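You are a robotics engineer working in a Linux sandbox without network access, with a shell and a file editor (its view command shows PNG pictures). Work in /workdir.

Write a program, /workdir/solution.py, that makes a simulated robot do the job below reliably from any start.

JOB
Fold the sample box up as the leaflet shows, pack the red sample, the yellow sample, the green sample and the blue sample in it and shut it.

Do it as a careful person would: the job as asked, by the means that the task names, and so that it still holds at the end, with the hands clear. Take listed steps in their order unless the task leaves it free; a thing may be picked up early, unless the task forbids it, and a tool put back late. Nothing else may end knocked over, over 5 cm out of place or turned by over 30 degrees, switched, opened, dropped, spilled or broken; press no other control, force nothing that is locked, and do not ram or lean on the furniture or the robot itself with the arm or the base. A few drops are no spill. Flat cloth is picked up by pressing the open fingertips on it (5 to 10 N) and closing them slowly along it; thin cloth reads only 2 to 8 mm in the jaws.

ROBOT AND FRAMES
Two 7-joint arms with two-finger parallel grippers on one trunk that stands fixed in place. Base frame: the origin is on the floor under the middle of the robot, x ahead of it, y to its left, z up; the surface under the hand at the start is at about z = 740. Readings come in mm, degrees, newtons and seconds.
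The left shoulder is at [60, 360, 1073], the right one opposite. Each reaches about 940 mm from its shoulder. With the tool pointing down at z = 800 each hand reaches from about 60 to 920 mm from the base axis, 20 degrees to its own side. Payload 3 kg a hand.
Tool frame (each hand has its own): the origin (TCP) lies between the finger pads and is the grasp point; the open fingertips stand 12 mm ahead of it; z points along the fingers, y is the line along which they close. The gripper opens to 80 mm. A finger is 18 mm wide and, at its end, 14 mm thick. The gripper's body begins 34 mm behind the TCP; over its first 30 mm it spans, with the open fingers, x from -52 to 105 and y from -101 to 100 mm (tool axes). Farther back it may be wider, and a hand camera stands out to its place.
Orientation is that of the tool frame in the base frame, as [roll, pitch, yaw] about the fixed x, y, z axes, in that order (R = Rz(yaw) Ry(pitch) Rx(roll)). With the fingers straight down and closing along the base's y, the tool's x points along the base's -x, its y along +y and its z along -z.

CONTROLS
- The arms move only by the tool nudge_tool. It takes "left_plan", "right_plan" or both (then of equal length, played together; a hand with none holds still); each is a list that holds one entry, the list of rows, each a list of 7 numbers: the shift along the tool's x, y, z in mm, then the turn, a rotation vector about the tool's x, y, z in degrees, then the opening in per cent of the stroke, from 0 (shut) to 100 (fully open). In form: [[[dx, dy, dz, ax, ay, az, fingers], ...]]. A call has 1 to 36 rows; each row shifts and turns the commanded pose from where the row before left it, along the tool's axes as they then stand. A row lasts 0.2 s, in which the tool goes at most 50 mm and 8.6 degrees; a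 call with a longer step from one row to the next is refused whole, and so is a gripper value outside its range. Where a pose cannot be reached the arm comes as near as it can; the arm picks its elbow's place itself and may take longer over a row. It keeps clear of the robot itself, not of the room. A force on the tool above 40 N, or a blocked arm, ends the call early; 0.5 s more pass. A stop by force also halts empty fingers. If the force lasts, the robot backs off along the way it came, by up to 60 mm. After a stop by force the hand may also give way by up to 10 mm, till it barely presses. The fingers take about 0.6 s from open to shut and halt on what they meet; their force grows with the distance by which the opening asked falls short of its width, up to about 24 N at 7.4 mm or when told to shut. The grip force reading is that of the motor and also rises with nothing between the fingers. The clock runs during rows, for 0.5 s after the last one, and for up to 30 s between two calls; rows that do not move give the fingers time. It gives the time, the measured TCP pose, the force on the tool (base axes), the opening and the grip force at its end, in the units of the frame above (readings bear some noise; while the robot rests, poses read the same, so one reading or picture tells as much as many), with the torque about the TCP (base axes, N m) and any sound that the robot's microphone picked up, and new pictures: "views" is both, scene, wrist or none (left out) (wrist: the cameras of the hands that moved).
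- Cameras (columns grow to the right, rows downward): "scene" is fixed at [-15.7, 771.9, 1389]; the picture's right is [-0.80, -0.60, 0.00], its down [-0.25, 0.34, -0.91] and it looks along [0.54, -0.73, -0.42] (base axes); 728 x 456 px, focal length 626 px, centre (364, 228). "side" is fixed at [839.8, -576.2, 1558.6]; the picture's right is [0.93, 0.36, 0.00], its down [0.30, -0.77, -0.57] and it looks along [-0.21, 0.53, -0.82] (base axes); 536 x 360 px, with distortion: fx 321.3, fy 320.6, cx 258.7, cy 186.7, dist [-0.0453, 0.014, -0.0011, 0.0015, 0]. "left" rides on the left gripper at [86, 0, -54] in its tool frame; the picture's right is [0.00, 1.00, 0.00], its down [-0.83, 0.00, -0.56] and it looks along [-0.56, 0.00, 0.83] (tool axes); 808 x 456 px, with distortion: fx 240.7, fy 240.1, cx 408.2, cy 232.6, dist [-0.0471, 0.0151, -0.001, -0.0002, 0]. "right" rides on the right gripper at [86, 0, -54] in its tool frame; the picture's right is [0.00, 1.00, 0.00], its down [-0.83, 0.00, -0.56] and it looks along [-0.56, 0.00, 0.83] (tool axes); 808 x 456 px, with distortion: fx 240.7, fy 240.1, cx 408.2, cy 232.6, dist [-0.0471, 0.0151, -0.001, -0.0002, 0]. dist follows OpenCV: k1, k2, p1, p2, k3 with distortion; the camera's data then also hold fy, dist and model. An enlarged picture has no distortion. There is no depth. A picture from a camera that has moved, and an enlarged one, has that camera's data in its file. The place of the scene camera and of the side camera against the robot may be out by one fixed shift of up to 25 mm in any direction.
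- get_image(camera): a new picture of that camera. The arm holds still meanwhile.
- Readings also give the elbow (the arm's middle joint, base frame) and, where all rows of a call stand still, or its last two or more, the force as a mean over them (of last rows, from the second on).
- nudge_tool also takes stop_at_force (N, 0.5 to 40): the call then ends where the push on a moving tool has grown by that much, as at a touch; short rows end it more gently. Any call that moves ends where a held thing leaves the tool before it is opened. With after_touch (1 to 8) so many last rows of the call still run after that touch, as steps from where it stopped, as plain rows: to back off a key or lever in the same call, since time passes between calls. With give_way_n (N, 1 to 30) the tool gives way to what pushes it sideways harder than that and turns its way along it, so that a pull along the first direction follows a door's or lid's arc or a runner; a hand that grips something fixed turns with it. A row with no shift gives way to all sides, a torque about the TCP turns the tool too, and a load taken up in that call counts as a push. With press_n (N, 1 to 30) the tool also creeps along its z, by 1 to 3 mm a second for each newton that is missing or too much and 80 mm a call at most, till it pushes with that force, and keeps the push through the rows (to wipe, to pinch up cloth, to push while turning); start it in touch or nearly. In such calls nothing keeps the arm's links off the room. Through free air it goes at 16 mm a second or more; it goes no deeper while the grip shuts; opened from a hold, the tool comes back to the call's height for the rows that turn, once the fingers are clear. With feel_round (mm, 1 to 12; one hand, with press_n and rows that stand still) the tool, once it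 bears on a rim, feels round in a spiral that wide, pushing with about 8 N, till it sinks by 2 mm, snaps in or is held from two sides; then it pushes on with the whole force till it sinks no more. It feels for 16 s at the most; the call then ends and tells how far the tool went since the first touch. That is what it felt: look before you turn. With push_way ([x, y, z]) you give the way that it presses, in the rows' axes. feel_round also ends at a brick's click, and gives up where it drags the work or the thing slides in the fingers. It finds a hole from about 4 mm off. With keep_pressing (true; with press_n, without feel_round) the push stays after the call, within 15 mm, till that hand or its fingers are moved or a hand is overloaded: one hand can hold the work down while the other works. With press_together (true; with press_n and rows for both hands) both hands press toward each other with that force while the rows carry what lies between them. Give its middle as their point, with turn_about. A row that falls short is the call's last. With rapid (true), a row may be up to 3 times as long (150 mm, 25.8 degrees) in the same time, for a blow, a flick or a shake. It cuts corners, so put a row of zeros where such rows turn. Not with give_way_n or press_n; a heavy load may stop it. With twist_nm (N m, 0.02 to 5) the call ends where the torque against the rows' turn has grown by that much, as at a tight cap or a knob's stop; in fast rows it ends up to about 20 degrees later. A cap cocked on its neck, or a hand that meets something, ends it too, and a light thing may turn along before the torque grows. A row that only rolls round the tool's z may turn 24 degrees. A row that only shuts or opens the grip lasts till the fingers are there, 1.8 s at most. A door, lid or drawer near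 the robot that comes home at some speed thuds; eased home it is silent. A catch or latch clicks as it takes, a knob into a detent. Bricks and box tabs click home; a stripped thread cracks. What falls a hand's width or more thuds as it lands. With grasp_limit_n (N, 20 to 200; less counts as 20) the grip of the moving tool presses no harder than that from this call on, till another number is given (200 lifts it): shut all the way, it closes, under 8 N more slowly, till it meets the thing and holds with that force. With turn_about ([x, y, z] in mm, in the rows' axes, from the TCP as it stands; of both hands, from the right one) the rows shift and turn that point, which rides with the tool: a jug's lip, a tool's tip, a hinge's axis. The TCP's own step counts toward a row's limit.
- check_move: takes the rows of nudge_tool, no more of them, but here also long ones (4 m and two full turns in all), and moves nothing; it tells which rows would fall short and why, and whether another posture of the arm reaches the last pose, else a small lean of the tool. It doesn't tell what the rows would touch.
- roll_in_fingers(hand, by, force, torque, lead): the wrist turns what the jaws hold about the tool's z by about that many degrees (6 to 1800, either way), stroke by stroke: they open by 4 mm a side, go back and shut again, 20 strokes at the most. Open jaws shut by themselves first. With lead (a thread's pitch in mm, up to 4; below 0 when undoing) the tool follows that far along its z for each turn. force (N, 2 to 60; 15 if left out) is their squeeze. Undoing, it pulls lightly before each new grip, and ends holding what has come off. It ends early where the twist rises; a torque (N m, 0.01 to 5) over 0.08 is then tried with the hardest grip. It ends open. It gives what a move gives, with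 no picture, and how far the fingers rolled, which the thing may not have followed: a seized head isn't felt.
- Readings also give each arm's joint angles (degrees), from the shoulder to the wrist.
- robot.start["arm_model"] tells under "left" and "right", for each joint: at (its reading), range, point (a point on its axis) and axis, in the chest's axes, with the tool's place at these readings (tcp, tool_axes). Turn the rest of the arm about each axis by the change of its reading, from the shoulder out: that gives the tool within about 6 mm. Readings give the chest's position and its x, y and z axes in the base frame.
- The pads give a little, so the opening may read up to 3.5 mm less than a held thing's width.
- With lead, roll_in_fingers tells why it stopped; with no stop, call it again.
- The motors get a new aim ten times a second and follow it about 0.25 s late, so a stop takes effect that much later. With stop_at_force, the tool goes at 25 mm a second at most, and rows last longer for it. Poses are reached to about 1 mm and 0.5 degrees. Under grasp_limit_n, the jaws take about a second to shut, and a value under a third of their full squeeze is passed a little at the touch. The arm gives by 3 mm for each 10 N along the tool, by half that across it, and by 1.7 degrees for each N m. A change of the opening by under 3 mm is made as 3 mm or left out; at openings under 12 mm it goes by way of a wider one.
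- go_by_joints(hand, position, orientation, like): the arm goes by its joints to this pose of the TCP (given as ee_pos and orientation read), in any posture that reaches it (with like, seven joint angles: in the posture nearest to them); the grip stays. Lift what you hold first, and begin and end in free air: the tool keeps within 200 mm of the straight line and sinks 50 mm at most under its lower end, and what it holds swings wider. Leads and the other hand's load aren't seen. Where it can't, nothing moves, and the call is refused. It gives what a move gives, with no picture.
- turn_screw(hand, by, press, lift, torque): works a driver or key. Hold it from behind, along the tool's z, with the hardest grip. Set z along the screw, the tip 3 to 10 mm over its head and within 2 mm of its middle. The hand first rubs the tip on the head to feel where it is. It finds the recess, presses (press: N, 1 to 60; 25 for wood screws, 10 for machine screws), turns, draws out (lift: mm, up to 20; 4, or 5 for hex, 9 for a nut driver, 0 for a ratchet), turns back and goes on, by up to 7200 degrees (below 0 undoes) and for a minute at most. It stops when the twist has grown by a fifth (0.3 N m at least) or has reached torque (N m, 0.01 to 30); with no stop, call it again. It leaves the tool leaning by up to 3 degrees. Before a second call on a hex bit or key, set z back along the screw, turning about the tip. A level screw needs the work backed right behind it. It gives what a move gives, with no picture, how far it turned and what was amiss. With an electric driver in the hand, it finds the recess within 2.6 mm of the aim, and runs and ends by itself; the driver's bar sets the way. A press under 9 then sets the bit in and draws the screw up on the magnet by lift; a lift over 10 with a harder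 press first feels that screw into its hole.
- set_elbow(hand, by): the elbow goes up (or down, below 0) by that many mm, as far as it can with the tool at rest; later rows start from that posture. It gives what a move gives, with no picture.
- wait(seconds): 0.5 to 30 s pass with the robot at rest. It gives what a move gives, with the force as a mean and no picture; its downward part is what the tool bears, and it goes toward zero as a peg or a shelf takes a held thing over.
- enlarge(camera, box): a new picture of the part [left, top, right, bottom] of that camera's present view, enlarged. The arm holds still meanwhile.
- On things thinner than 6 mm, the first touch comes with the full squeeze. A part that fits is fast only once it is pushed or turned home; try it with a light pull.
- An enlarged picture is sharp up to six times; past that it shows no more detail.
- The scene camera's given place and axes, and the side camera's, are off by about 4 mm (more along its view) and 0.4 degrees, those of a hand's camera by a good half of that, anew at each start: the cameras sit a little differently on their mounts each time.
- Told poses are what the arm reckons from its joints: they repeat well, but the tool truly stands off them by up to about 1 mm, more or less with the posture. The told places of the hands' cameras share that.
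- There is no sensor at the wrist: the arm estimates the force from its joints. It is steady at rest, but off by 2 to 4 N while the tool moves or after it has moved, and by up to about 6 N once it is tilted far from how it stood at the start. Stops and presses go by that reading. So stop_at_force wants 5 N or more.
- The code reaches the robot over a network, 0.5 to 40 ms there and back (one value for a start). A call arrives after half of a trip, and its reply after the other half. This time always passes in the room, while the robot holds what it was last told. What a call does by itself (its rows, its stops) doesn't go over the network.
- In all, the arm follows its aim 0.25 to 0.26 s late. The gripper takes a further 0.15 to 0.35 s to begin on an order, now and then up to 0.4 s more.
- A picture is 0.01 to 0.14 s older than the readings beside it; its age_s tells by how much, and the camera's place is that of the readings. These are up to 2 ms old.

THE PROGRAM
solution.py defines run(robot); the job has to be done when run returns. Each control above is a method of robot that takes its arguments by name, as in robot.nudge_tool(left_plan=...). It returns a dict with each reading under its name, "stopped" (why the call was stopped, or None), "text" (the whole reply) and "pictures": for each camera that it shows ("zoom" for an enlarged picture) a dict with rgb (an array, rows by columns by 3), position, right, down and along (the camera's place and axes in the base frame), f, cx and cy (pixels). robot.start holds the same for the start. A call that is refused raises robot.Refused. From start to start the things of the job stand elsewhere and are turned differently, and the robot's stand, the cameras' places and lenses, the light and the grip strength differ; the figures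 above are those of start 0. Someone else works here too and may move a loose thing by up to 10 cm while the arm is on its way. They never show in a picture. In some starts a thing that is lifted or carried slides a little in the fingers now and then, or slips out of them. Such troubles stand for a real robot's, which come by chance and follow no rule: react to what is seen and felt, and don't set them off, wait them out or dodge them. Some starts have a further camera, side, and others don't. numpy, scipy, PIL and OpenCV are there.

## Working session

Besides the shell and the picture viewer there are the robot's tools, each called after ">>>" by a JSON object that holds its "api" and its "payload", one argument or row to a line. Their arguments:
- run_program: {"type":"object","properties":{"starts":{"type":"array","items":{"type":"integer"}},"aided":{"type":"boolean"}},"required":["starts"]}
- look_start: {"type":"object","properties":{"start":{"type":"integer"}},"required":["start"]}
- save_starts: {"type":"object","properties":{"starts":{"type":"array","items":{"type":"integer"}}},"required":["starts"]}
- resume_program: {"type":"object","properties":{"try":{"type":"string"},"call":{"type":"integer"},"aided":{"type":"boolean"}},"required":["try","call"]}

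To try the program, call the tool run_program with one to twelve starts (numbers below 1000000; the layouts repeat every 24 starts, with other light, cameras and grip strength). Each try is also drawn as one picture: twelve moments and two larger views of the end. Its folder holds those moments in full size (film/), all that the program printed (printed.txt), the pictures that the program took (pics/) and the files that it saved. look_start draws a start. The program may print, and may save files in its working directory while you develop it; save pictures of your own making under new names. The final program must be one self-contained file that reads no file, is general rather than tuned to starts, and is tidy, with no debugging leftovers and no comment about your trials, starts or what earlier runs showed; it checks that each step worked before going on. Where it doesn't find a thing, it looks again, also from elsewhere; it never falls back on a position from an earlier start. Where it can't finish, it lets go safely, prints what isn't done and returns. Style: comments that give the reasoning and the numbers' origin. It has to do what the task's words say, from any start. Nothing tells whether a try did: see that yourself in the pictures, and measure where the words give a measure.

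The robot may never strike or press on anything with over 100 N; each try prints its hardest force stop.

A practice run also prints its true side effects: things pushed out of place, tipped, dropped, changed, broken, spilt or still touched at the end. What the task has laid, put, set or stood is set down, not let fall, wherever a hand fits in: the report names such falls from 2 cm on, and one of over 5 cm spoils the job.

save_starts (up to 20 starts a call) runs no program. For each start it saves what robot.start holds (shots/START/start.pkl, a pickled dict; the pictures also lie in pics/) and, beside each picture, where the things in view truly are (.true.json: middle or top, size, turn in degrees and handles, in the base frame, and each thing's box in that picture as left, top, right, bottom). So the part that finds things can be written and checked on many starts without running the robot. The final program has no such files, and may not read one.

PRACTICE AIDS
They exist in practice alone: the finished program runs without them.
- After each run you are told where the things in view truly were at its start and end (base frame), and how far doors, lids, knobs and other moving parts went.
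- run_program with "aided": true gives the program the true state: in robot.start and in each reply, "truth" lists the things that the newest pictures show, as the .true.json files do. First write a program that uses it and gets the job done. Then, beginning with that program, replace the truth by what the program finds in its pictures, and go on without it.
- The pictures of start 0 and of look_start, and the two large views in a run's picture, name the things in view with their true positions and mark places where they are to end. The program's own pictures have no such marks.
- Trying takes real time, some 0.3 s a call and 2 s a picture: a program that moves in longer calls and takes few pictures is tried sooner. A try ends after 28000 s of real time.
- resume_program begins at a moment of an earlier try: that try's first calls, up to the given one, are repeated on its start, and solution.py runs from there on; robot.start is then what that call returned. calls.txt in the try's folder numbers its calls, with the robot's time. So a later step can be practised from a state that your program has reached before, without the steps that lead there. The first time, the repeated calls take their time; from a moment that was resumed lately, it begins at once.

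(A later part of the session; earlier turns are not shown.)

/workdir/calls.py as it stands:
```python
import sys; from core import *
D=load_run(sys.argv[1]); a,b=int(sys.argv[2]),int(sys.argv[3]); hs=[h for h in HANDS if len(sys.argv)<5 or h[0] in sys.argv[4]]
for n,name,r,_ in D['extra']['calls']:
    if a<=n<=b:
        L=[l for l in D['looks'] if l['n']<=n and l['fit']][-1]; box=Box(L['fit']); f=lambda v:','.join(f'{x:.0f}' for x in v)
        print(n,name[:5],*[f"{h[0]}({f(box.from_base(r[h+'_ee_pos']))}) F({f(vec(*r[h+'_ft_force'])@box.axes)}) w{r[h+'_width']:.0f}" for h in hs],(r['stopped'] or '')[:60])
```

```bash
cd /workdir; grep -v '^\s*$' runs/089_start98/printed.txt | tail -n 30 | cut -c1-260; cat src/75*
```

```text
   hand gap -6 at 270
#281 look2 ok 532/539 0s d(-1.6,-1.2,-0.3) FFE83/82
>> #281 lift_inner_wall t=568 real=719
  #302 unwind right [-38.  11.  46.] -> [-7.  8. 15.] 
#303 look2 ok 535/541 1s d(-1.6,-0.2,-0.3) WT28/27
>> #303 raise_front t=614 real=776
   hand gap 5 at 315
  #324 unwind right [-33.  11.  41.] -> [-5.  9. 13.] 
#325 look2 ok 530/537 0s d(-1.4,-0.1,-0.4) FW38/38 WT32/31
>> #325 roll_inner_wall t=666 real=838
  #352 TXT ['stopped in row 3 (right hand): the force on the tool passed its limit at 104 N (the readings are from after the stop); the commanded pose is now the measured one']
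rolling the inner wall in: stopped in row 3 (right hand): the force on the tool passed its limit at 104 N (the readings are from after the stop); the commanded pose is now the measured one
  #361 unwind right [-35.  12.  44.] -> [-6.  9. 14.] 
#362 look2 ok 454/462 3s d(-1.9,-0.8,0.0) NS86/90 NFE82/90 FFE80/90 FW91/90 WT85/70 IW1/108
>> #362 press_tabs_home t=738 real=943
#376 look2 ok 442/449 1s d(-1.4,-0.4,-0.2) NS86/90 NFE81/90 FFE79/90 WT87/70 IW92/108
>> #376 press_tabs_home t=771 real=977
#390 look2 ok 443/452 0s d(-1.8,-0.9,-0.1) NS86/90 NFE81/90 FFE79/90 WT87/70 IW92/107
>> #390 press_tabs_home t=800 real=1007
  #393 unwind right [-39.  -7.  22.] -> [-15.  -6.  -2.] 
#405 look2 ok 444/451 0s d(-1.6,-1.3,-0.1) NS86/90 NFE80/90 FFE79/90 WT87/70 IW92/107
>> #405 press_tabs_home t=832 real=1042
#419 look2 ok 444/451 0s d(-1.8,-0.6,-0.1) NS86/90 NFE80/90 FFE79/90 WT87/70 IW92/107
>> #419 press_tabs_home t=862 real=1080
#433 look2 ok 446/453 1s d(-1.6,-0.7,-0.1) NS86/90 NFE80/90 FFE78/90 WT87/70 IW92/106
>> #433 press_tabs_home t=892 real=1111
  #436 unwind right [-40.  -7.  22.] -> [-17.  -6.  -0.] 
#448 look2 ok 440/452 0s d(-1.2,-0.7,-0.2) NS86/90 NFE80/90 FFE79/90 WT87/70 IW92/106
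Stopped at: locking the front wall. Not done: folding the tray, folding the lid, packing the samples, shutting the lid.
END 450 NS90 FS90 NBE92 FBE92 WT70 IW106 |607,-230,1 y0 t0 real=1154
# ---------------------------------------------------------------------------
# Folding the tray: sides, ears, front wall
#
# A crease springs back: held for 8 s it keeps about 0.59 of the angle it was bent to,
# so each one is bent well past where it is to stand. One hand pins the card meanwhile.
# ---------------------------------------------------------------------------

SET_TIME = 8.0
# A pinning hand leans a little away from the other, which keeps the wrists apart.
# The lid is never pinned: it overhangs the table's edge and can kick back hard.
PIN = {"left": tool(-90, 8, Y), "right": tool(90, 8, -Y)}


def insist(job, what, step, done, scans, height=190):
    """Repeat a step until what is seen after it is as it should be."""
    for _ in range(6):
        if done():
            return
        try:
            if not bring_to_work_place(job):
                step()
        except Trouble as trouble:
            print(f"{what}: {trouble}")
            let_go(job.rig)
        follow_samples(job, inspect(job.rig, scans, height))
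        if job.box_is_empty() and clear_the_way(job):
            inspect(job.rig, scans, height)
    if not done():
        raise Trouble(what)


def step_off(rig, worker, height=65):
    """The working hand leaves sideways first: rising, the holder would meet its forearm."""
    rig.rise(worker, height, step=20)
    rig.shift(worker, vec(0, 110 if worker == "left" else -110, 30))
    rig.rise(OTHER[worker], 110, step=20)


def drag_blank(rig, work):
    """Fingertips grip the card better than the table does, though they creep by a sixth of the way."""
    stand_clear(rig, "left")
    hold_down(rig, "right", 0, 0, PIN["right"], newtons=12)
    rig.shift("right", 1.15 * (work.origin - rig.box.origin) @ rig.box.axes, step=8)
    rig.rise("right", 110, step=20)
    rig.box = rig.box.changed({"x": work["x"], "y": work["y"]})


def turn_blank(rig, work):
    """One hand would twist on the spot; two, set wide apart, turn the blank."""
    stand_clear(rig, "left")
    hold_down(rig, "right", 0, -105, PIN["right"], newtons=12)
    hold_down(rig, "left", 0, 140, PIN["left"], newtons=12)
    gap = (work.origin - rig.box.origin) @ rig.box.axes
    turn = wrap(work["yaw"] - rig.box["yaw"])

    def route(hand):
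        position, axes, _ = rig.aimed(hand)
        return sweep(lambda f: (rot(Z, f * turn) @ position + f * gap, rot(Z, f * turn) @ axes, None), 0, 1.1, 4)

    rig.go_both({hand: route(hand) for hand in HANDS}, step=6, turn=3)
    rig.go_both({hand: [(rig.aimed(hand)[0] + 100 * Z, None, None)] for hand in HANDS}, step=20)
    rig.box = rig.box.changed({key: work[key] for key in PLACE})


def bring_to_work_place(job):
    """Slide the empty box nearer if it is too far off to be worked on. Returns whether it was."""
    rig, work = job.rig, job.work
    if np.linalg.norm(work.origin - rig.box.origin) > 25 and job.box_is_empty():
        drag_blank(rig, work)
    elif abs(wrap(rig.box["yaw"])) > 8 and rig.box["top"] < 8:
        turn_blank(rig, work)
    else:
        return False
    return True


def slide_blank(job):
    rig, work = job.rig, job.work
    insist(job, "sliding the blank", lambda: turn_blank(rig, work),
           lambda: np.linalg.norm(work.origin - rig.box.origin) < 8 and abs(wrap(rig.box["yaw"])) < 2, {})


def buckle_up(rig, hand, toward, radius):
    """Raise a flat panel by its cut edge, against which a fingertip stands on the table.

    No finger gets under card that lies flat, but pressed edge-on with 12 N the card
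    sticks to the finger and follows it round an arc about the crease. Returns whether it
    did: a finger that has lost the edge is carried on far past the arc's end.
    """
    press = {"press_n": 12, "push_way": rig.way(hand, toward), "keep_pressing": True}
    rig.go(hand, STAY, hold=6, **press)
    start = rig.aimed(hand)[0]

    def arc(angle):
        c, s = cos_sin(angle)
        return start + radius * ((1 - c) * toward + s * Z), None, None

    rig.go(hand, *sweep(arc, 0, 63, 21), hold=10, **press)
    return (rig.at(hand) - arc(63)[0]) @ toward < 40


def raise_side(rig, s):
    name = ("side", s)
    axes = tool(90, 23, -Y)  # leaning less, the two forearms would touch

    def pusher(out, z):
        """The finger's outer face so far beyond the crease, its tip so high."""
        return vec(s * (HALF_U + out + FINGER), -55, z + 0.2) - tip_drop(axes), axes, 0

    def against(angle):
        """The fingertip's edge on the side's outer face, 33 mm from the crease."""
        c, n = cos_sin(angle)
        return pusher(33 * c + CARD / 2 * n, CARD / 2 + 33 * n - CARD / 2 * c)

    rig.hover("right", pusher(56, 0), 110)
    hold_down(rig, "left", -5 - s * 25, 58, PIN["left"])
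    glance(rig, ["right"])
    if rig.box[name] < 20:
        # Aimed a little low, the tip stands firmly on the table, or past its edge under the card.
        rig.descend("right", pusher(51, -2.5))
        if not buckle_up(rig, "right", -s * X, SIDE):
            raise Trouble("the finger has slipped off the card's edge")
        rig.shift("right", vec(s * 12, 0, 4), step=5)  # rising at once, the finger would lift the blank
        rig.hover("right", pusher(58, 0), 80)
    rig.descend("right", pusher(58, 15))
    rig.go("right", *(pusher(*p) for p in ((56, 4), (38, 4), (30, 14), (20, 24), (10, 30))),
           *sweep(against, 70, 130, 6), step=5)
    rig.go("right", *sweep(against, 130, 168, 6), step=4)
    rig.wait(SET_TIME)
    rig.go("right", *sweep(against, 168, 80, 8), pusher(25, 36), step=10)
    step_off(rig, "right")
    # Bent this far, the side drags its ears over the flat walls, which splays them.
    rig.box = rig.box.changed({name: 87, ("ear", s, 1): -20, ("ear", s, -1): -20})


def turn_ear(rig, s, t):
    """Sweep an ear round with the edge of one pad of the open hand."""
    name = ("ear", s, t)
    hinge, sense = vec(s * HALF_U, t * EAR_V, 19), s * t
    # At the front the camera is turned away from the other hand.
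    flip = 180 * (s > 0 and t > 0)
    pad = np.sign(rot(Z, sense * 60) @ (s * X) @ tool(flip - 30 * sense)[:, 1])
    corners = lattice([-FINGER_HALF, FINGER_HALF], [pad * 40, pad * (40 + FINGER)], [0])

    def against(angle):
        """The hand turns at either end, or its other finger would meet the side, and its flare the ear."""
        axes = tool(flip - sense * min(max(30, 18 - 0.6 * angle), 180 - angle))
        turn = rot(Z, sense * angle)
        along, outward = turn @ (t * Y), turn @ (s * X)
        corner = min(corners @ axes.T, key=lambda corner: corner @ outward)
        return hinge + 38 * along + CARD / 2 * outward - corner, axes, 80

    start = -52  # 20 degrees beyond the furthest that an ear is splayed
    rig.hover("right", (vec(s * 100, -60, 0), against(start)[1], 80), 110)
    hold_down(rig, "left", -s * 48 * (t > 0), 162, tool(-90, 14, Y), opening=50)
    rig.go("right", (vec(s * 100, -60, 70), None, None))
    come_over(rig, "right", against(start), 70)
    rig.descend("right", against(start))
    # A front ear should stop short of square, to lie under the rolled wall. A back ear must not:
    # the rising back wall would jam under it. A long hold would let the side sag.
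    furthest = 154 if t > 0 else 168
    rig.go("right", *sweep(against, start, furthest, 22), step=10)
    rig.wait(1)
    rig.go("right", *sweep(against, furthest, 65, 7), step=15)
    step_off(rig, "right")
    rig.box = rig.box.changed({name: 0.54 * furthest})


def inner_wall_end(front, roll):
    """The (v, z) of the inner wall's outer face at its end; its upper crease takes 3/4 of the roll."""
    angles = {"front": front, "top": 0.75 * roll, "inner": 0.25 * roll}
    return on_panel("inner", angles, (0, HALF_V + WALL + WALL_TOP + INNER, -CARD / 2))[1:]


def outer_finger(v, z, opening):
    """The left hand with the outer face of its finger on the box's side at v, its tip z high."""
    return vec(0, v + FINGER + opening / 2, z + TIP), tool(0), opening


def lift_inner_wall(rig):
    rig.hover("left", outer_finger(172, 0, 0), 110)
    hold_down(rig, "right", 0, -100, PIN["right"])
    glance(rig, ["left"])
    rig.descend("left", outer_finger(172, 0, 0))
    buckle_up(rig, "left", -Y, 47)
    here = rig.aimed("left")[0]
    rig.go("left", (here + vec(0, 5, 15), None, None), (here + vec(0, 60, 15), None, None), step=10)
    rig.sync("left")
    rig.rise("right", 110, step=20)
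    rig.box = rig.box.changed({"top": 18})


def raise_front(rig):
    """Push the front wall up by the inner wall's end, along a path on which that does not slip."""
    def against(front, roll, opening):
        v, z = inner_wall_end(front, roll)
        return outer_finger(v, max(2, z - 12), opening)

    rig.hover("left", outer_finger(174, 4, 0), 110)
    hold_down(rig, "right", 0, -58, tool(90, 6, -Y), opening=30)  # between the back ears
    glance(rig, ["left"])
    rig.descend("left", outer_finger(174, 4, 0))
    # The upper creases bend by 20 degrees before they pass enough on to the lowest one.
    # Opening the hand moves its palm away from the wall's end and from the other hand.
    front, roll = rig.box["front"], rig.box["top"] + rig.box["inner"]
    path = [(front + (72 - front) * part, max(21 + more, roll + min(more, 20)), opening) for part, more, opening in
            ((0, 7, 0), (0.15, 11, 0), (0.3, 17, 14), (0.45, 24, 26), (0.62, 29, 38), (0.83, 34, 38), (1, 34, 38))]
    rig.go("left", *(against(*p) for p in path), step=5)
    rig.wait(5)
    rig.go("left", against(60, path[-1][1] - 5, 38), outer_finger(150, 80, 38), step=10)
    rig.rise("right", 110, step=20)
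    rig.box = rig.box.changed({"front": 37, "top": max(32, roll), "inner": 1})


def roll_inner_wall(rig):
    """Roll the inner wall over the ears and squeeze it till its tabs stand over their slots."""
    def fork(inner, outer, z):
        """The pads at these v, the TCP so high."""
        return vec(0, (inner + outer) / 2, z), None, outer - inner

    rig.hover("left", outer_finger(150, 72, 38), 120)
    hold_down(rig, "right", 0, -108, tool(90, 12, -Y))
    glance(rig, ["left"])
    rig.descend("left", outer_finger(150, 72, 38))
    # Pressing down rather than in keeps the front wall near 80 degrees and bends the
    # upper crease. Further in, the wall would push the ears into the inner wall's way.
    path = ((110, 72), (92, 76), (75, 76), (62, 72), (54, 66), (50, 60), (48, 54), (47, 48))
    rig.go("left", *(outer_finger(v, z, 38) for v, z in path), step=5)
    # The outer finger now backs the front wall while the other bends the second crease,
    # then takes a new, low hold and draws the tabs along the base.
    path = ((54, 88, 58), (47, 84, 55), (45, 80, 50), (46, 77, 44), (49, 75, 38), (53, 75, 33),
            (44, 76, 32), (34, 76, 28), (34, 76, 25), (38, 75, 22), (44, 74, 18),
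            (50, 74, 17), (56, 73.5, 17), (62, 73.5, 17), (68, 73.5, 17))
    for p in path:
        rig.go("left", fork(*p), step=3, hold=3)
    rig.grip("left", 0)
    # The tabs scrape along the base and come in slowly, till the three layers measure 9.3 mm.
    # If the jaws stall, the wall's end has caught on the pad, and opening a little frees it.
    for _ in range(25):
        width = rig.width("left")
        if width < 9.8:
            break
        rig.go("left", STAY, hold=10)
        if rig.width("left") > width - 0.15:
            rig.grip("left", width + 5)
            rig.grip("left", 0)
    # With the grip eased to 9 N the palm presses the wall's top down past the fingers.
    rig.shift("left", -5 * Z, step=3, hold=5)
    rig.go("left", (None, None, 6), hold=8)
    rig.shift("left", -9 * Z, step=3, hold=6)
    rig.go("left", (rig.aimed("left")[0] + 12 * Z, None, 50), hold=3)
    rig.rise("left", 110, step=20)
    rig.rise("right", 110, step=20)
    rig.box = rig.box.changed({"front": 89.5, "top": 79, "inner": 100, **dict.fromkeys(SIDES, 90),
                               ("ear", 1, 1): 90, ("ear", -1, 1): 90})


def press_tabs_home(rig):
    """Press on the wall's top with 20 N; each tab clicks."""
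    stand_clear(rig, "right")
    come_over(rig, "left", (vec(0, 68, 63), tool(0), 0), 110)
    rig.descend("left", (vec(0, 68, 63), tool(0), 0))
    rig.go("left", (vec(0, 68, 48), None, None), step=2, hold=3)
    rig.rise("left", 110, step=20)
    rig.box = rig.box.changed({"top": 87, "inner": 92})


def fold_tray(job):
    rig = job.rig
    for s in (1, -1):
        insist(job, "raising a side", lambda: raise_side(rig, s), lambda: rig.box["side", s] > 78,
               {("side", s): (-2, 110), ("ear", s, 1): (-50, 10), ("ear", s, -1): (-50, 10)})
    for name in EARS:
        insist(job, "turning an ear in", lambda: turn_ear(rig, *name[1:]),
               lambda: rig.box[name] > (70 if name[2] > 0 else 84), {name: (-50, 130)})
    insist(job, "lifting the inner wall", lambda: lift_inner_wall(rig),
           lambda: rig.box["top"] > 8, {"top": (-4, 70)})
    insist(job, "raising the front wall", lambda: raise_front(rig),
           lambda: rig.box["front"] > 25, {"front": (-2, 80), "top": (-4, 100)})
    insist(job, "rolling the inner wall in", lambda: roll_inner_wall(rig),
           lambda: rig.box["front"] > 84, {"front": (-2, 95), "top": (-4, 120)})
    insist(job, "locking the front wall", lambda: press_tabs_home(rig), lambda: rig.clicks > 0, {})
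```

```bash
cd /workdir; ls runs/089_start107 | head; python3 calls.py 089_start107 844 945 | cut -c1-220
```

```text
calls.txt
data.pkl
film
film.png
pics
printed.txt
solution.py
845 nudge l(-95,331,260) F(-2,-2,0) w80 r(0,-243,230) F(2,-5,-5) w0 
846 nudge l(2,72,109) F(0,-3,1) w80 r(0,-243,230) F(2,-3,-6) w0 
848 nudge l(2,72,78) F(-0,-2,1) w80 r(0,-243,230) F(2,-2,-6) w0 
849 nudge l(1,72,64) F(-1,-3,1) w80 r(0,-243,230) F(2,-2,-6) w0 
850 nudge l(1,71,63) F(-6,-1,16) w80 r(-0,-243,230) F(2,-2,-6) w0 
851 nudge l(1,71,63) F(-6,-1,20) w80 r(-0,-243,230) F(2,-2,-6) w0 
852 nudge l(1,72,63) F(-7,-1,21) w80 r(-0,-237,95) F(3,-4,-5) w0 
853 nudge l(1,72,63) F(-5,-2,20) w80 r(0,3,110) F(2,-4,-2) w0 
854 nudge l(0,72,65) F(-1,-3,0) w80 r(0,3,109) F(2,-3,-1) w0 
855 nudge l(1,112,66) F(1,-4,0) w80 r(0,3,109) F(2,-3,-1) w0 
856 nudge l(1,107,69) F(-1,-3,2) w80 r(0,3,109) F(1,-2,-1) w0 
857 nudge l(1,107,69) F(-1,-3,1) w80 r(0,11,93) F(2,-2,-2) w0 
858 nudge l(0,91,68) F(-0,-2,-0) w80 r(0,11,94) F(2,-2,-2) w0 
859 nudge l(1,92,150) F(-0,-3,0) w80 r(0,11,175) F(2,-3,-3) w0 
860 nudge l(0,152,150) F(-1,-2,-1) w80 r(1,-49,175) F(3,-3,-4) w0 
861 nudge l(0,151,150) F(-1,-2,-1) w80 r(1,-49,175) F(3,-3,-4) w0 
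862 nudge l(-95,330,259) F(0,-2,-2) w80 r(1,-49,175) F(3,-3,-3) w0 
863 nudge l(-96,330,259) F(-1,-2,-0) w80 r(-20,-49,230) F(-0,-1,-2) w80 
865 nudge l(-96,330,259) F(-1,-2,-0) w80 r(-20,-49,230) F(-0,0,-2) w80 
867 nudge l(-99,246,259) F(-1,-3,0) w80 r(1,-183,230) F(2,-3,-4) w0 
868 nudge l(2,73,109) F(-1,-4,2) w80 r(0,-183,231) F(2,-2,-4) w0 
870 nudge l(1,73,79) F(0,-2,1) w80 r(0,-183,231) F(2,-2,-4) w0 
871 nudge l(1,72,63) F(1,-3,1) w80 r(0,-183,230) F(2,-2,-4) w0 
872 nudge l(1,72,62) F(-5,-2,19) w80 r(-0,-183,231) F(2,-2,-4) w0 
873 nudge l(1,72,62) F(-6,-1,22) w80 r(-0,-183,231) F(2,-2,-4) w0 
874 nudge l(1,72,62) F(-6,-1,22) w80 r(-0,-178,129) F(2,-2,-4) w0 
875 nudge l(1,72,62) F(-5,-1,21) w80 r(0,3,108) F(2,-3,-2) w0 
876 nudge l(1,71,66) F(1,-4,1) w80 r(0,3,108) F(1,-3,-2) w0 
877 nudge l(1,112,66) F(-1,-1,2) w80 r(1,3,108) F(2,-3,-3) w0 
878 nudge l(1,106,68) F(0,-3,1) w80 r(1,3,108) F(1,-2,-2) w0 
879 nudge l(1,106,68) F(0,-3,1) w80 r(1,11,93) F(1,-2,-2) w0 
880 nudge l(1,99,68) F(-0,-1,-0) w80 r(1,11,93) F(1,-2,-2) w0 
881 nudge l(1,99,68) F(-0,-1,-1) w80 r(0,13,85) F(1,-2,-2) w0 
882 nudge l(1,99,68) F(-0,-1,-1) w80 r(1,16,76) F(2,-3,-2) w0 
883 nudge l(1,128,78) F(-1,-4,0) w80 r(1,16,76) F(2,-3,-2) w0 
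884 nudge l(1,188,137) F(0,-2,0) w80 r(1,16,76) F(2,-3,-2) w0 
885 nudge l(1,188,137) F(0,-3,0) w80 r(1,17,70) F(1,-4,3) w0 
886 nudge l(1,188,137) F(0,-3,0) w80 r(1,17,67) F(-2,-4,8) w0 
887 nudge l(1,188,137) F(0,-3,0) w80 r(1,17,66) F(-4,-5,15) w0 
888 wait l(1,188,137) F(0,-3,0) w80 r(2,17,66) F(-3,-6,14) w0 
889 nudge l(1,188,137) F(0,-3,0) w80 r(1,15,77) F(2,-2,-4) w0 
890 nudge l(1,188,137) F(1,-2,0) w80 r(1,-34,157) F(2,-3,-2) w0 
891 nudge l(1,188,149) F(-2,-2,1) w80 r(1,-34,157) F(2,-3,-2) w0 
892 nudge l(-98,328,260) F(-1,-2,1) w80 r(1,-34,157) F(2,-3,-2) w0 
893 nudge l(-98,329,260) F(-1,-2,1) w80 r(-18,-49,229) F(1,-1,-1) w80 
895 nudge l(-98,329,260) F(-1,-2,1) w80 r(-19,-48,229) F(0,0,-2) w80 
897 nudge l(-99,322,260) F(-1,-2,0) w80 r(1,-153,229) F(1,-3,-3) w0 
898 nudge l(2,71,110) F(1,-3,0) w80 r(1,-152,229) F(2,-3,-4) w0 
900 nudge l(1,71,78) F(-1,-2,1) w80 r(0,-152,229) F(2,-3,-4) w0 
901 nudge l(2,72,64) F(-1,-1,0) w80 r(1,-152,229) F(2,-3,-4) w0 
902 nudge l(2,72,61) F(-6,0,15) w80 r(0,-152,229) F(2,-3,-4) w0 
903 nudge l(2,72,61) F(-6,-0,19) w80 r(0,-152,229) F(2,-3,-4) w0 
904 nudge l(2,72,61) F(-7,-0,19) w80 r(0,-149,133) F(2,-2,-2) w0 
905 nudge l(2,72,61) F(-5,-1,19) w80 r(0,3,109) F(1,-3,-2) w0 
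906 nudge l(2,73,65) F(-2,-1,0) w80 r(1,3,109) F(1,-3,-2) w0 
907 nudge l(1,113,65) F(0,-4,0) w80 r(1,3,109) F(1,-3,-2) w0 
908 nudge l(2,108,69) F(0,-2,0) w80 r(1,3,109) F(2,-3,-2) w0 
909 nudge l(2,108,69) F(-0,-2,0) w80 r(0,10,94) F(2,-2,-2) w0 
910 nudge l(2,86,66) F(-2,-2,-1) w80 r(1,10,94) F(2,-2,-1) w0 
911 nudge l(1,86,149) F(-0,-3,-1) w80 r(1,10,177) F(1,-3,-3) w0 
912 nudge l(1,146,149) F(1,-3,1) w80 r(1,-50,178) F(1,-1,-2) w0 
913 nudge l(1,146,149) F(1,-3,0) w80 r(1,-49,178) F(2,-2,-2) w0 
914 nudge l(-101,328,259) F(-1,-2,0) w80 r(1,-50,177) F(1,-3,-1) w0 
915 nudge l(-101,328,259) F(-2,-2,0) w80 r(-19,-51,230) F(0,-1,-2) w80 
917 nudge l(-101,328,259) F(-2,-2,0) w80 r(-19,-50,229) F(0,-1,-1) w80 
919 nudge l(-105,317,259) F(-1,-1,1) w80 r(1,-172,229) F(2,-2,-3) w0 
920 nudge l(1,72,109) F(-0,-3,1) w80 r(1,-173,229) F(2,-2,-3) w0 
922 nudge l(2,72,78) F(-1,-4,-0) w80 r(1,-173,229) F(1,-2,-3) w0 
923 nudge l(0,71,64) F(-0,-4,2) w80 r(1,-172,229) F(1,-2,-3) w0 
924 nudge l(1,72,61) F(-4,-2,16) w80 r(1,-172,230) F(1,-2,-3) w0 
925 nudge l(1,72,61) F(-4,-2,19) w80 r(1,-172,230) F(1,-2,-3) w0 
926 nudge l(1,72,61) F(-4,-2,19) w80 r(0,-168,128) F(2,-3,-3) w0 
927 nudge l(3,73,61) F(1,-1,17) w80 r(1,3,109) F(2,-3,-2) w0 
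928 nudge l(0,71,65) F(1,-3,0) w80 r(1,2,109) F(1,-4,-2) w0 
929 nudge l(1,111,65) F(1,-2,0) w80 r(1,2,109) F(1,-4,-2) w0 
930 nudge l(2,107,69) F(-0,-2,0) w80 r(1,3,108) F(2,-2,-2) w0 
931 nudge l(1,106,69) F(-0,-2,2) w80 r(0,10,93) F(2,-3,-2) w0 
932 nudge l(1,92,66) F(-0,-2,2) w80 r(1,10,93) F(2,-3,-1) w0 
933 nudge l(0,92,149) F(-1,-2,-1) w80 r(1,10,176) F(1,-2,-3) w0 
934 nudge l(1,152,150) F(-2,-3,1) w80 r(-0,-50,177) F(1,-2,-1) w0 
935 nudge l(1,151,150) F(-2,-3,1) w80 r(-0,-50,177) F(0,-2,-1) w0 
936 nudge l(-105,329,260) F(-1,-3,-1) w80 r(0,-50,177) F(2,-4,-2) w0 
937 go_by l(-104,329,260) F(-2,0,-0) w80 r(0,-50,177) F(1,-2,-2) w0 
938 nudge l(-105,329,260) F(-1,-2,1) w80 r(-20,-49,229) F(0,-0,-2) w80 
940 nudge l(-105,329,260) F(-1,-2,0) w80 r(-21,-49,230) F(0,-1,-2) w80 
942 nudge l(-107,318,290) F(1,-1,-1) w80 r(-21,-60,260) F(1,0,-2) w80 
943 nudge l(-107,378,290) F(-2,-3,0) w80 r(-21,-120,260) F(0,-0,-2) w80 
```

```bash
cd /workdir; cat src/60*
```

```text
# ---------------------------------------------------------------------------
# Moving the arms
#
# A waypoint is (position, axes, opening in mm) in the box frame; None keeps a part
# as it is. The two arms reckon their places up to 3 mm apart, so the right arm sets
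# the frame and the left one gets an offset.
# ---------------------------------------------------------------------------

HANDS = ("left", "right")
OTHER = {"left": "right", "right": "left"}
SHOULDER = {"left": vec(60, 360, 1073), "right": vec(60, -360, 1073)}
YAW_MIDDLE = {"left": -88, "right": 68}  # the last joint turns 165 degrees either way of this
TIP = 12.0          # fingertips ahead of the TCP
FINGER = 13.2       # a fingertip's thickness
FINGER_HALF = 8.75  # half its width
STIFFNESS = 2.3     # N for each mm that the aim lies under a surface
STAY = (None, None, None)


class Slipped(Trouble):
    """What the hand carried has left it."""


class OutOfReach(Trouble):
    """The arm has ended well short of its aim."""


def lean_and_yaw(hand, axes):
    """Split an orientation into a lean (rotation vector) and a yaw within the wrist's range."""
    back = -axes[:, 2]
    across = np.cross(Z, back)
    size = np.linalg.norm(across)
    lean = across / size * np.arctan2(size, back[2]) if size > 1e-9 else np.zeros(3)
    upright = Rotation.from_rotvec(-lean).as_matrix() @ axes @ DOWN
    yaw = np.degrees(np.arctan2(upright[1, 0], upright[0, 0]))
    return lean, YAW_MIDDLE[hand] + wrap(yaw - YAW_MIDDLE[hand])


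def rows_needed(hand, start, end, step, turn):
    (lean0, yaw0), (lean1, yaw1) = lean_and_yaw(hand, start[1]), lean_and_yaw(hand, end[1])
    angle = np.degrees(np.linalg.norm(lean1 - lean0)) + abs(yaw1 - yaw0)
    return int(max(1, np.ceil(np.linalg.norm(end[0] - start[0]) / step), np.ceil(angle / turn)))


def between(hand, start, end, count):
    """Poses from start to end; the yaw goes the way that stays within the wrist's range."""
    (lean0, yaw0), (lean1, yaw1) = lean_and_yaw(hand, start[1]), lean_and_yaw(hand, end[1])
    return [(start[0] + (end[0] - start[0]) * f,
             Rotation.from_rotvec(lean0 + (lean1 - lean0) * f).as_matrix() @ tool(yaw0 + (yaw1 - yaw0) * f),
             end[2]) for f in np.arange(1, count + 1) / count]


def as_rows(start, poses):
    return [[float(n) for n in (*(a[1].T @ (b[0] - a[0])),
                                *Rotation.from_matrix(a[1].T @ b[1]).as_rotvec(degrees=True), b[2] / 0.8)]
            for a, b in zip([start] + poses, poses)]


def tip_drop(axes):
    """From the TCP to the lowest line of the fingertips, for a hand that leans edgewise."""
    return axes @ vec(-7.5 * np.clip(axes[2, 0] * 50, -1, 1), 0, TIP)


class Rig:
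    def __init__(self, robot):
        self.robot = robot
        self.reading = robot.start
        self.box = Box({})
        self.mount = {hand: np.zeros(8) for hand in HANDS}
        self.sink = {hand: 0.0 for hand in HANDS}  # how much too high each arm reckons itself
        self.aim = {hand: (*self.told(hand), float(np.clip(self.width(hand), 0, 80))) for hand in HANDS}
        self.clicks = 0

    # -- readings --

    def note(self, reply):
        if "left_ee_pos" in reply:
            self.reading = reply
        self.clicks += sum(line.count("click") for line in reply["text"].splitlines()
                           if line.startswith("heard"))
        return reply

    def told(self, hand):
        return (vec(*self.reading[hand + "_ee_pos"]),
                Rotation.from_euler("xyz", self.reading[hand + "_orientation"], degrees=True).as_matrix())

    def offset(self, hand):
        return vec(*self.mount[hand][6:], -self.sink[hand])

    def at(self, hand):
        """The measured TCP in the box frame."""
        return self.box.from_base(self.told(hand)[0] + self.offset(hand))

    def aimed(self, hand):
        """The commanded waypoint."""
        position, axes, opening = self.aim[hand]
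        return self.box.from_base(position + self.offset(hand)), self.box.axes.T @ axes, opening

    def width(self, hand):
        return self.reading[hand + "_width"]

    def force(self, hand):
        return self.box.axes.T @ vec(*self.reading[hand + "_ft_force"])

    def local(self, position, axes, opening=None):
        """A waypoint from a pose in the base frame."""
        return self.box.from_base(position), self.box.axes.T @ axes, opening

    def view(self, hand):
        picture = self.note(self.robot.get_image(camera=hand))["pictures"][hand]
        own, other = ((self.told(h)[0] + self.offset(h), self.told(h)[1], self.width(h))
                      for h in (hand, OTHER[hand]))
        return View(picture, self.mount[hand], own, other)

    def wait(self, seconds):
        self.note(self.robot.wait(seconds=seconds))

    # -- motion --

    def sync(self, hand):
        """Count further rows from where the hand really is, which cancels its lag."""
        self.aim[hand] = (*self.told(hand), self.aim[hand][2])

    def resolve(self, hand, waypoint, last):
        position, axes, opening = waypoint
        return (last[0] if position is None else self.box.to_base(position) - self.offset(hand),
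                last[1] if axes is None else self.box.axes @ axes,
                last[2] if opening is None else float(opening))

    def paths(self, routes, step, turn):
        """One pose for each row; hands that move together reach their waypoints together."""
        paths = {hand: [self.aim[hand]] for hand in routes}
        for waypoints in zip(*routes.values()):
            ends = {h: self.resolve(h, w, paths[h][-1]) for h, w in zip(routes, waypoints)}
            count = max(rows_needed(h, paths[h][-1], ends[h], step, turn) for h in routes)
            for hand in routes:
                paths[hand] += between(hand, paths[hand][-1], ends[hand], count)
        return {hand: path[1:] for hand, path in paths.items()}

    def go_both(self, routes, step=40, turn=8, hold=0, carrying=False, **options):
        """Move through waypoints at step mm a row, then stand for hold rows.

        Returns whether a touch asked for with stop_at_force has ended the move.
        """
        paths = {h: path + path[-1:] * hold for h, path in self.paths(routes, step, turn).items()}
        resumed = 0
        while all(paths.values()):
            plans = {h + "_plan": [as_rows(self.aim[h], path[:36])] for h, path in paths.items()}
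            reply = self.note(self.robot.nudge_tool(**plans, **options))
            stopped, done = reply["stopped"], 36
            fell_short = "short by" in reply["text"]
            for hand, path in paths.items():
                self.aim[hand] = path[:36][-1]
                position, axes = self.told(hand)
                off = np.linalg.norm(position - self.aim[hand][0])
                twisted = np.degrees(Rotation.from_matrix(axes.T @ self.aim[hand][1]).magnitude())
                # Under the 40 N that stop it, the arm gives by 17 mm at most.
                if stopped or fell_short or off > 25 or "press_n" in options:
                    self.sync(hand)
                if fell_short and not stopped and (off > 12 or twisted > 4):
                    raise OutOfReach(f"the {hand} hand cannot reach its place")
            if stopped and "left the tool" in stopped:
                if carrying:
                    raise Slipped(stopped)
                # Card that slides off a finger is reported like a lost load: carry on.
                resumed += 1
                row = re.search(r"row (\d+)", stopped)
                done = int(row.group(1)) - 1 if row else 0
                if resumed > 8:
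                    raise Trouble(stopped)
            elif stopped and "stop_at_force" in options and "its limit" not in stopped:
                return True
            elif stopped:
                raise Trouble(stopped)
            paths = {hand: path[done:] for hand, path in paths.items()}
        return False

    def unwind(self, hand):
        """With the upper arm upright, joints 1 and 3 share an axis and drift against each other
        from move to move, till the elbow swings in to the trunk. Turn them back."""
        joints = self.reading[hand + "_joint angles"]
        if abs(joints[0]) > 30 and abs(joints[1]) < 25:
            with suppress(self.robot.Refused):
                self.note(self.robot.go_by_joints(
                    hand=hand, position=self.reading[hand + "_ee_pos"],
                    orientation=self.reading[hand + "_orientation"],
                    like=[0, abs(joints[1]), wrap(joints[0] + joints[2]), joints[3], 0, *joints[5:]]))
                self.sync(hand)

    def elbow_out(self, hand):
        """Each forearm bulges by 85 mm toward the other; an elbow swung outward turns that away."""
        line = unit(wrist_centre(hand, *self.told(hand)) - SHOULDER[hand])
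        upper = vec(*self.reading[hand + "_elbow"]) - SHOULDER[hand]
        radius = upper - line * (upper @ line)
        swing, side = (33, 1) if hand == "left" else (20, -1)
        drop = radius[2] - np.linalg.norm(radius) * np.hypot(*line[:2]) * cos_sin(swing)[0]
        if drop > 3 and side * radius @ np.cross(Z, line) > 0:
            with suppress(self.robot.Refused):
                self.note(self.robot.set_elbow(hand=hand, by=-float(drop)))

    def reaches(self, hand, route):
        """Whether the robot says that the hand can follow this route."""
        rows = as_rows(self.aim[hand], self.paths({hand: route}, 200, 45)[hand])
        return "would fall short" not in self.robot.check_move(**{hand + "_plan": [rows]})["text"]

    def go(self, hand, *waypoints, **options):
        return self.go_both({hand: waypoints}, **options)

    def shift(self, hand, by, **options):
        return self.go(hand, (self.aimed(hand)[0] + by, None, None), **options)

    def grip(self, hand, opening, **options):
        self.go(hand, (None, None, opening), hold=3, **options)

    def rise(self, hand, height, **options):
        """Straight up, so that no finger drags over the card; a stretched arm goes as far as it can."""
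        with suppress(OutOfReach):
            self.shift(hand, max(0.0, height - self.aimed(hand)[0][2]) * Z, **options)

    def hover(self, hand, waypoint, height, **options):
        """Up, then across to stand over a waypoint."""
        here, (position, axes, opening) = self.aimed(hand)[0], waypoint
        height = max(height, position[2])
        over = (vec(*position[:2], height), axes, opening)
        try:
            self.go(hand, (vec(*here[:2], max(height, here[2])), None, None), over, **options)
        except OutOfReach:  # what it lost on the way up, it makes good here
            self.go(hand, over, **options)

    def descend(self, hand, waypoint):
        """Down onto a waypoint, feeling the last of the way: a sample may have come to lie there."""
        position, axes, opening = waypoint
        above = min(self.aimed(hand)[0][2], max(position[2] + 15, SAMPLE_HEIGHT + 2 * TIP))
        self.go(hand, (vec(*position[:2], above), axes, opening), step=25)
        self.sync(hand)
        # Meeting the table at 25 mm/s is a blow of 40 N, so the last 6 mm go slowly.
        last = sweep(lambda height: (position + height * Z, axes, opening), 7.5, 0, 5)
        if self.go(hand, *last, step=5, stop_at_force=10) and self.at(hand)[2] > position[2] + 5:
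            raise Trouble(f"something lies under the {hand} hand")

    def way(self, hand, direction):
        return [float(n) for n in self.aimed(hand)[1].T @ unit(direction)]


def let_go(rig, carrier=None):
    """Set down and release what is held, then lift both hands together, which keeps the arms apart."""
    for hand in HANDS:
        rig.sync(hand)
        width = rig.width(hand)
        with suppress(Trouble):
            if hand == carrier:
                if rig.aim[hand][2] == 0 and width > SAMPLE_WIDTH - 9:
                    rig.go(hand, (vec(*rig.at(hand)[:2], TIP), None, None), step=5, stop_at_force=6)
                rig.grip(hand, min(80, width + 8))
            elif 1 < width < 45:  # folded card springs open in the jaws and would hang on
                rig.grip(hand, width + 30)
    lift = np.clip(150 - min(rig.at(hand)[2] for hand in HANDS), 30, 140)
    for move in (vec(0, 0, lift), vec(0, 60, 0)):
        with suppress(Trouble):
            rig.go_both({hand: [(rig.aimed(hand)[0] + move * vec(1, side, 1), None, None)]
                         for hand, side in zip(HANDS, (1, -1))}, step=15)
```

```bash
cd /workdir; cat calls.py; python3 calls.py 089_start107 680 745 l | cut -c1-220
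```

```text
import sys; from core import *
D=load_run(sys.argv[1]); a,b=int(sys.argv[2]),int(sys.argv[3]); hs=[h for h in HANDS if len(sys.argv)<5 or h[0] in sys.argv[4]]
for n,name,r,_ in D['extra']['calls']:
    if a<=n<=b:
        L=[l for l in D['looks'] if l['n']<=n and l['fit']][-1]; box=Box(L['fit']); f=lambda v:','.join(f'{x:.0f}' for x in v)
        print(n,name[:5],*[f"{h[0]}({f(box.from_base(r[h+'_ee_pos']))}) F({f(vec(*r[h+'_ft_force'])@box.axes)}) w{r[h+'_width']:.0f}" for h in hs],(r['stopped'] or '')[:60])
680 nudge l(32,266,109) F(-1,-2,0) w80 
682 nudge l(32,266,109) F(-2,-2,0) w80 
683 nudge l(32,266,109) F(-2,-2,0) w80 
684 nudge l(60,265,149) F(-2,-3,1) w80 
685 nudge l(61,265,149) F(-2,-4,-0) w80 
687 nudge l(61,265,84) F(-1,-2,0) w80 
689 nudge l(61,266,74) F(-2,-2,1) w50 
690 nudge l(61,266,19) F(0,-2,1) w50 
691 nudge l(61,266,19) F(0,-2,1) w24 
692 nudge l(61,266,99) F(-1,-2,0) w24 
693 nudge l(-36,20,99) F(0,0,1) w24 
695 nudge l(-36,20,81) F(-0,-3,1) w24 
696 nudge l(-37,19,47) F(-1,-2,1) w24 stopped in row 11 (left hand): the force on the tool changed
697 nudge l(-37,20,99) F(-1,-1,1) w24 
698 nudge l(59,267,99) F(-2,-2,0) w24 
699 nudge l(60,267,78) F(-1,-3,1) w24 
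700 nudge l(60,265,19) F(-1,-2,1) w24 stopped in row 17 (left hand): the force on the tool changed
701 nudge l(60,265,19) F(-1,-2,1) w32 
702 nudge l(59,265,110) F(-1,-2,-1) w32 
703 nudge l(59,265,110) F(-1,-2,-0) w80 
705 nudge l(60,265,150) F(-1,-3,-1) w80 
706 nudge l(-98,330,260) F(-0,-3,0) w80 
707 nudge l(-98,330,260) F(-1,-3,-0) w80 
709 nudge l(-98,330,260) F(-1,-3,0) w80 
711 nudge l(-97,330,260) F(-1,-2,0) w80 
712 nudge l(-97,330,260) F(-2,-2,0) w80 
713 go_by l(-97,330,260) F(-2,-2,-0) w80 
715 nudge l(-97,330,260) F(-2,-2,-0) w80 
716 nudge l(-97,330,260) F(-2,-2,0) w80 
717 nudge l(59,265,150) F(-1,-2,0) w80 
718 nudge l(60,265,150) F(0,-3,-0) w80 
720 nudge l(60,265,85) F(-2,-2,1) w80 
722 nudge l(60,265,75) F(-3,-3,0) w50 
723 nudge l(61,265,20) F(-1,-1,3) w50 
724 nudge l(61,265,20) F(-1,-1,3) w24 
725 nudge l(61,264,100) F(-1,-2,-0) w24 
726 nudge l(-38,21,100) F(-2,-1,0) w24 
728 nudge l(-38,21,81) F(-2,-1,1) w24 
729 nudge l(-37,20,48) F(-0,-2,2) w24 stopped in row 11 (left hand): the force on the tool changed
730 nudge l(-38,21,99) F(-3,-3,-1) w24 
731 nudge l(59,265,99) F(-2,-2,1) w24 
732 nudge l(60,265,78) F(-2,-2,1) w24 
733 nudge l(60,265,20) F(-1,-2,0) w24 stopped in row 17 (left hand): the force on the tool changed
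734 nudge l(60,265,20) F(-1,-3,1) w32 
735 nudge l(60,265,109) F(-1,-2,0) w32 
736 nudge l(60,265,109) F(-1,-2,0) w80 
738 nudge l(60,265,148) F(-2,-3,-0) w80 
739 nudge l(-96,330,260) F(1,-2,-1) w80 
740 nudge l(-96,331,259) F(-2,-3,-0) w80 
742 nudge l(-96,330,259) F(-2,-4,0) w80 
744 nudge l(-95,331,259) F(-2,-3,-0) w80 
745 nudge l(-95,331,259) F(-0,-2,-0) w80 
```

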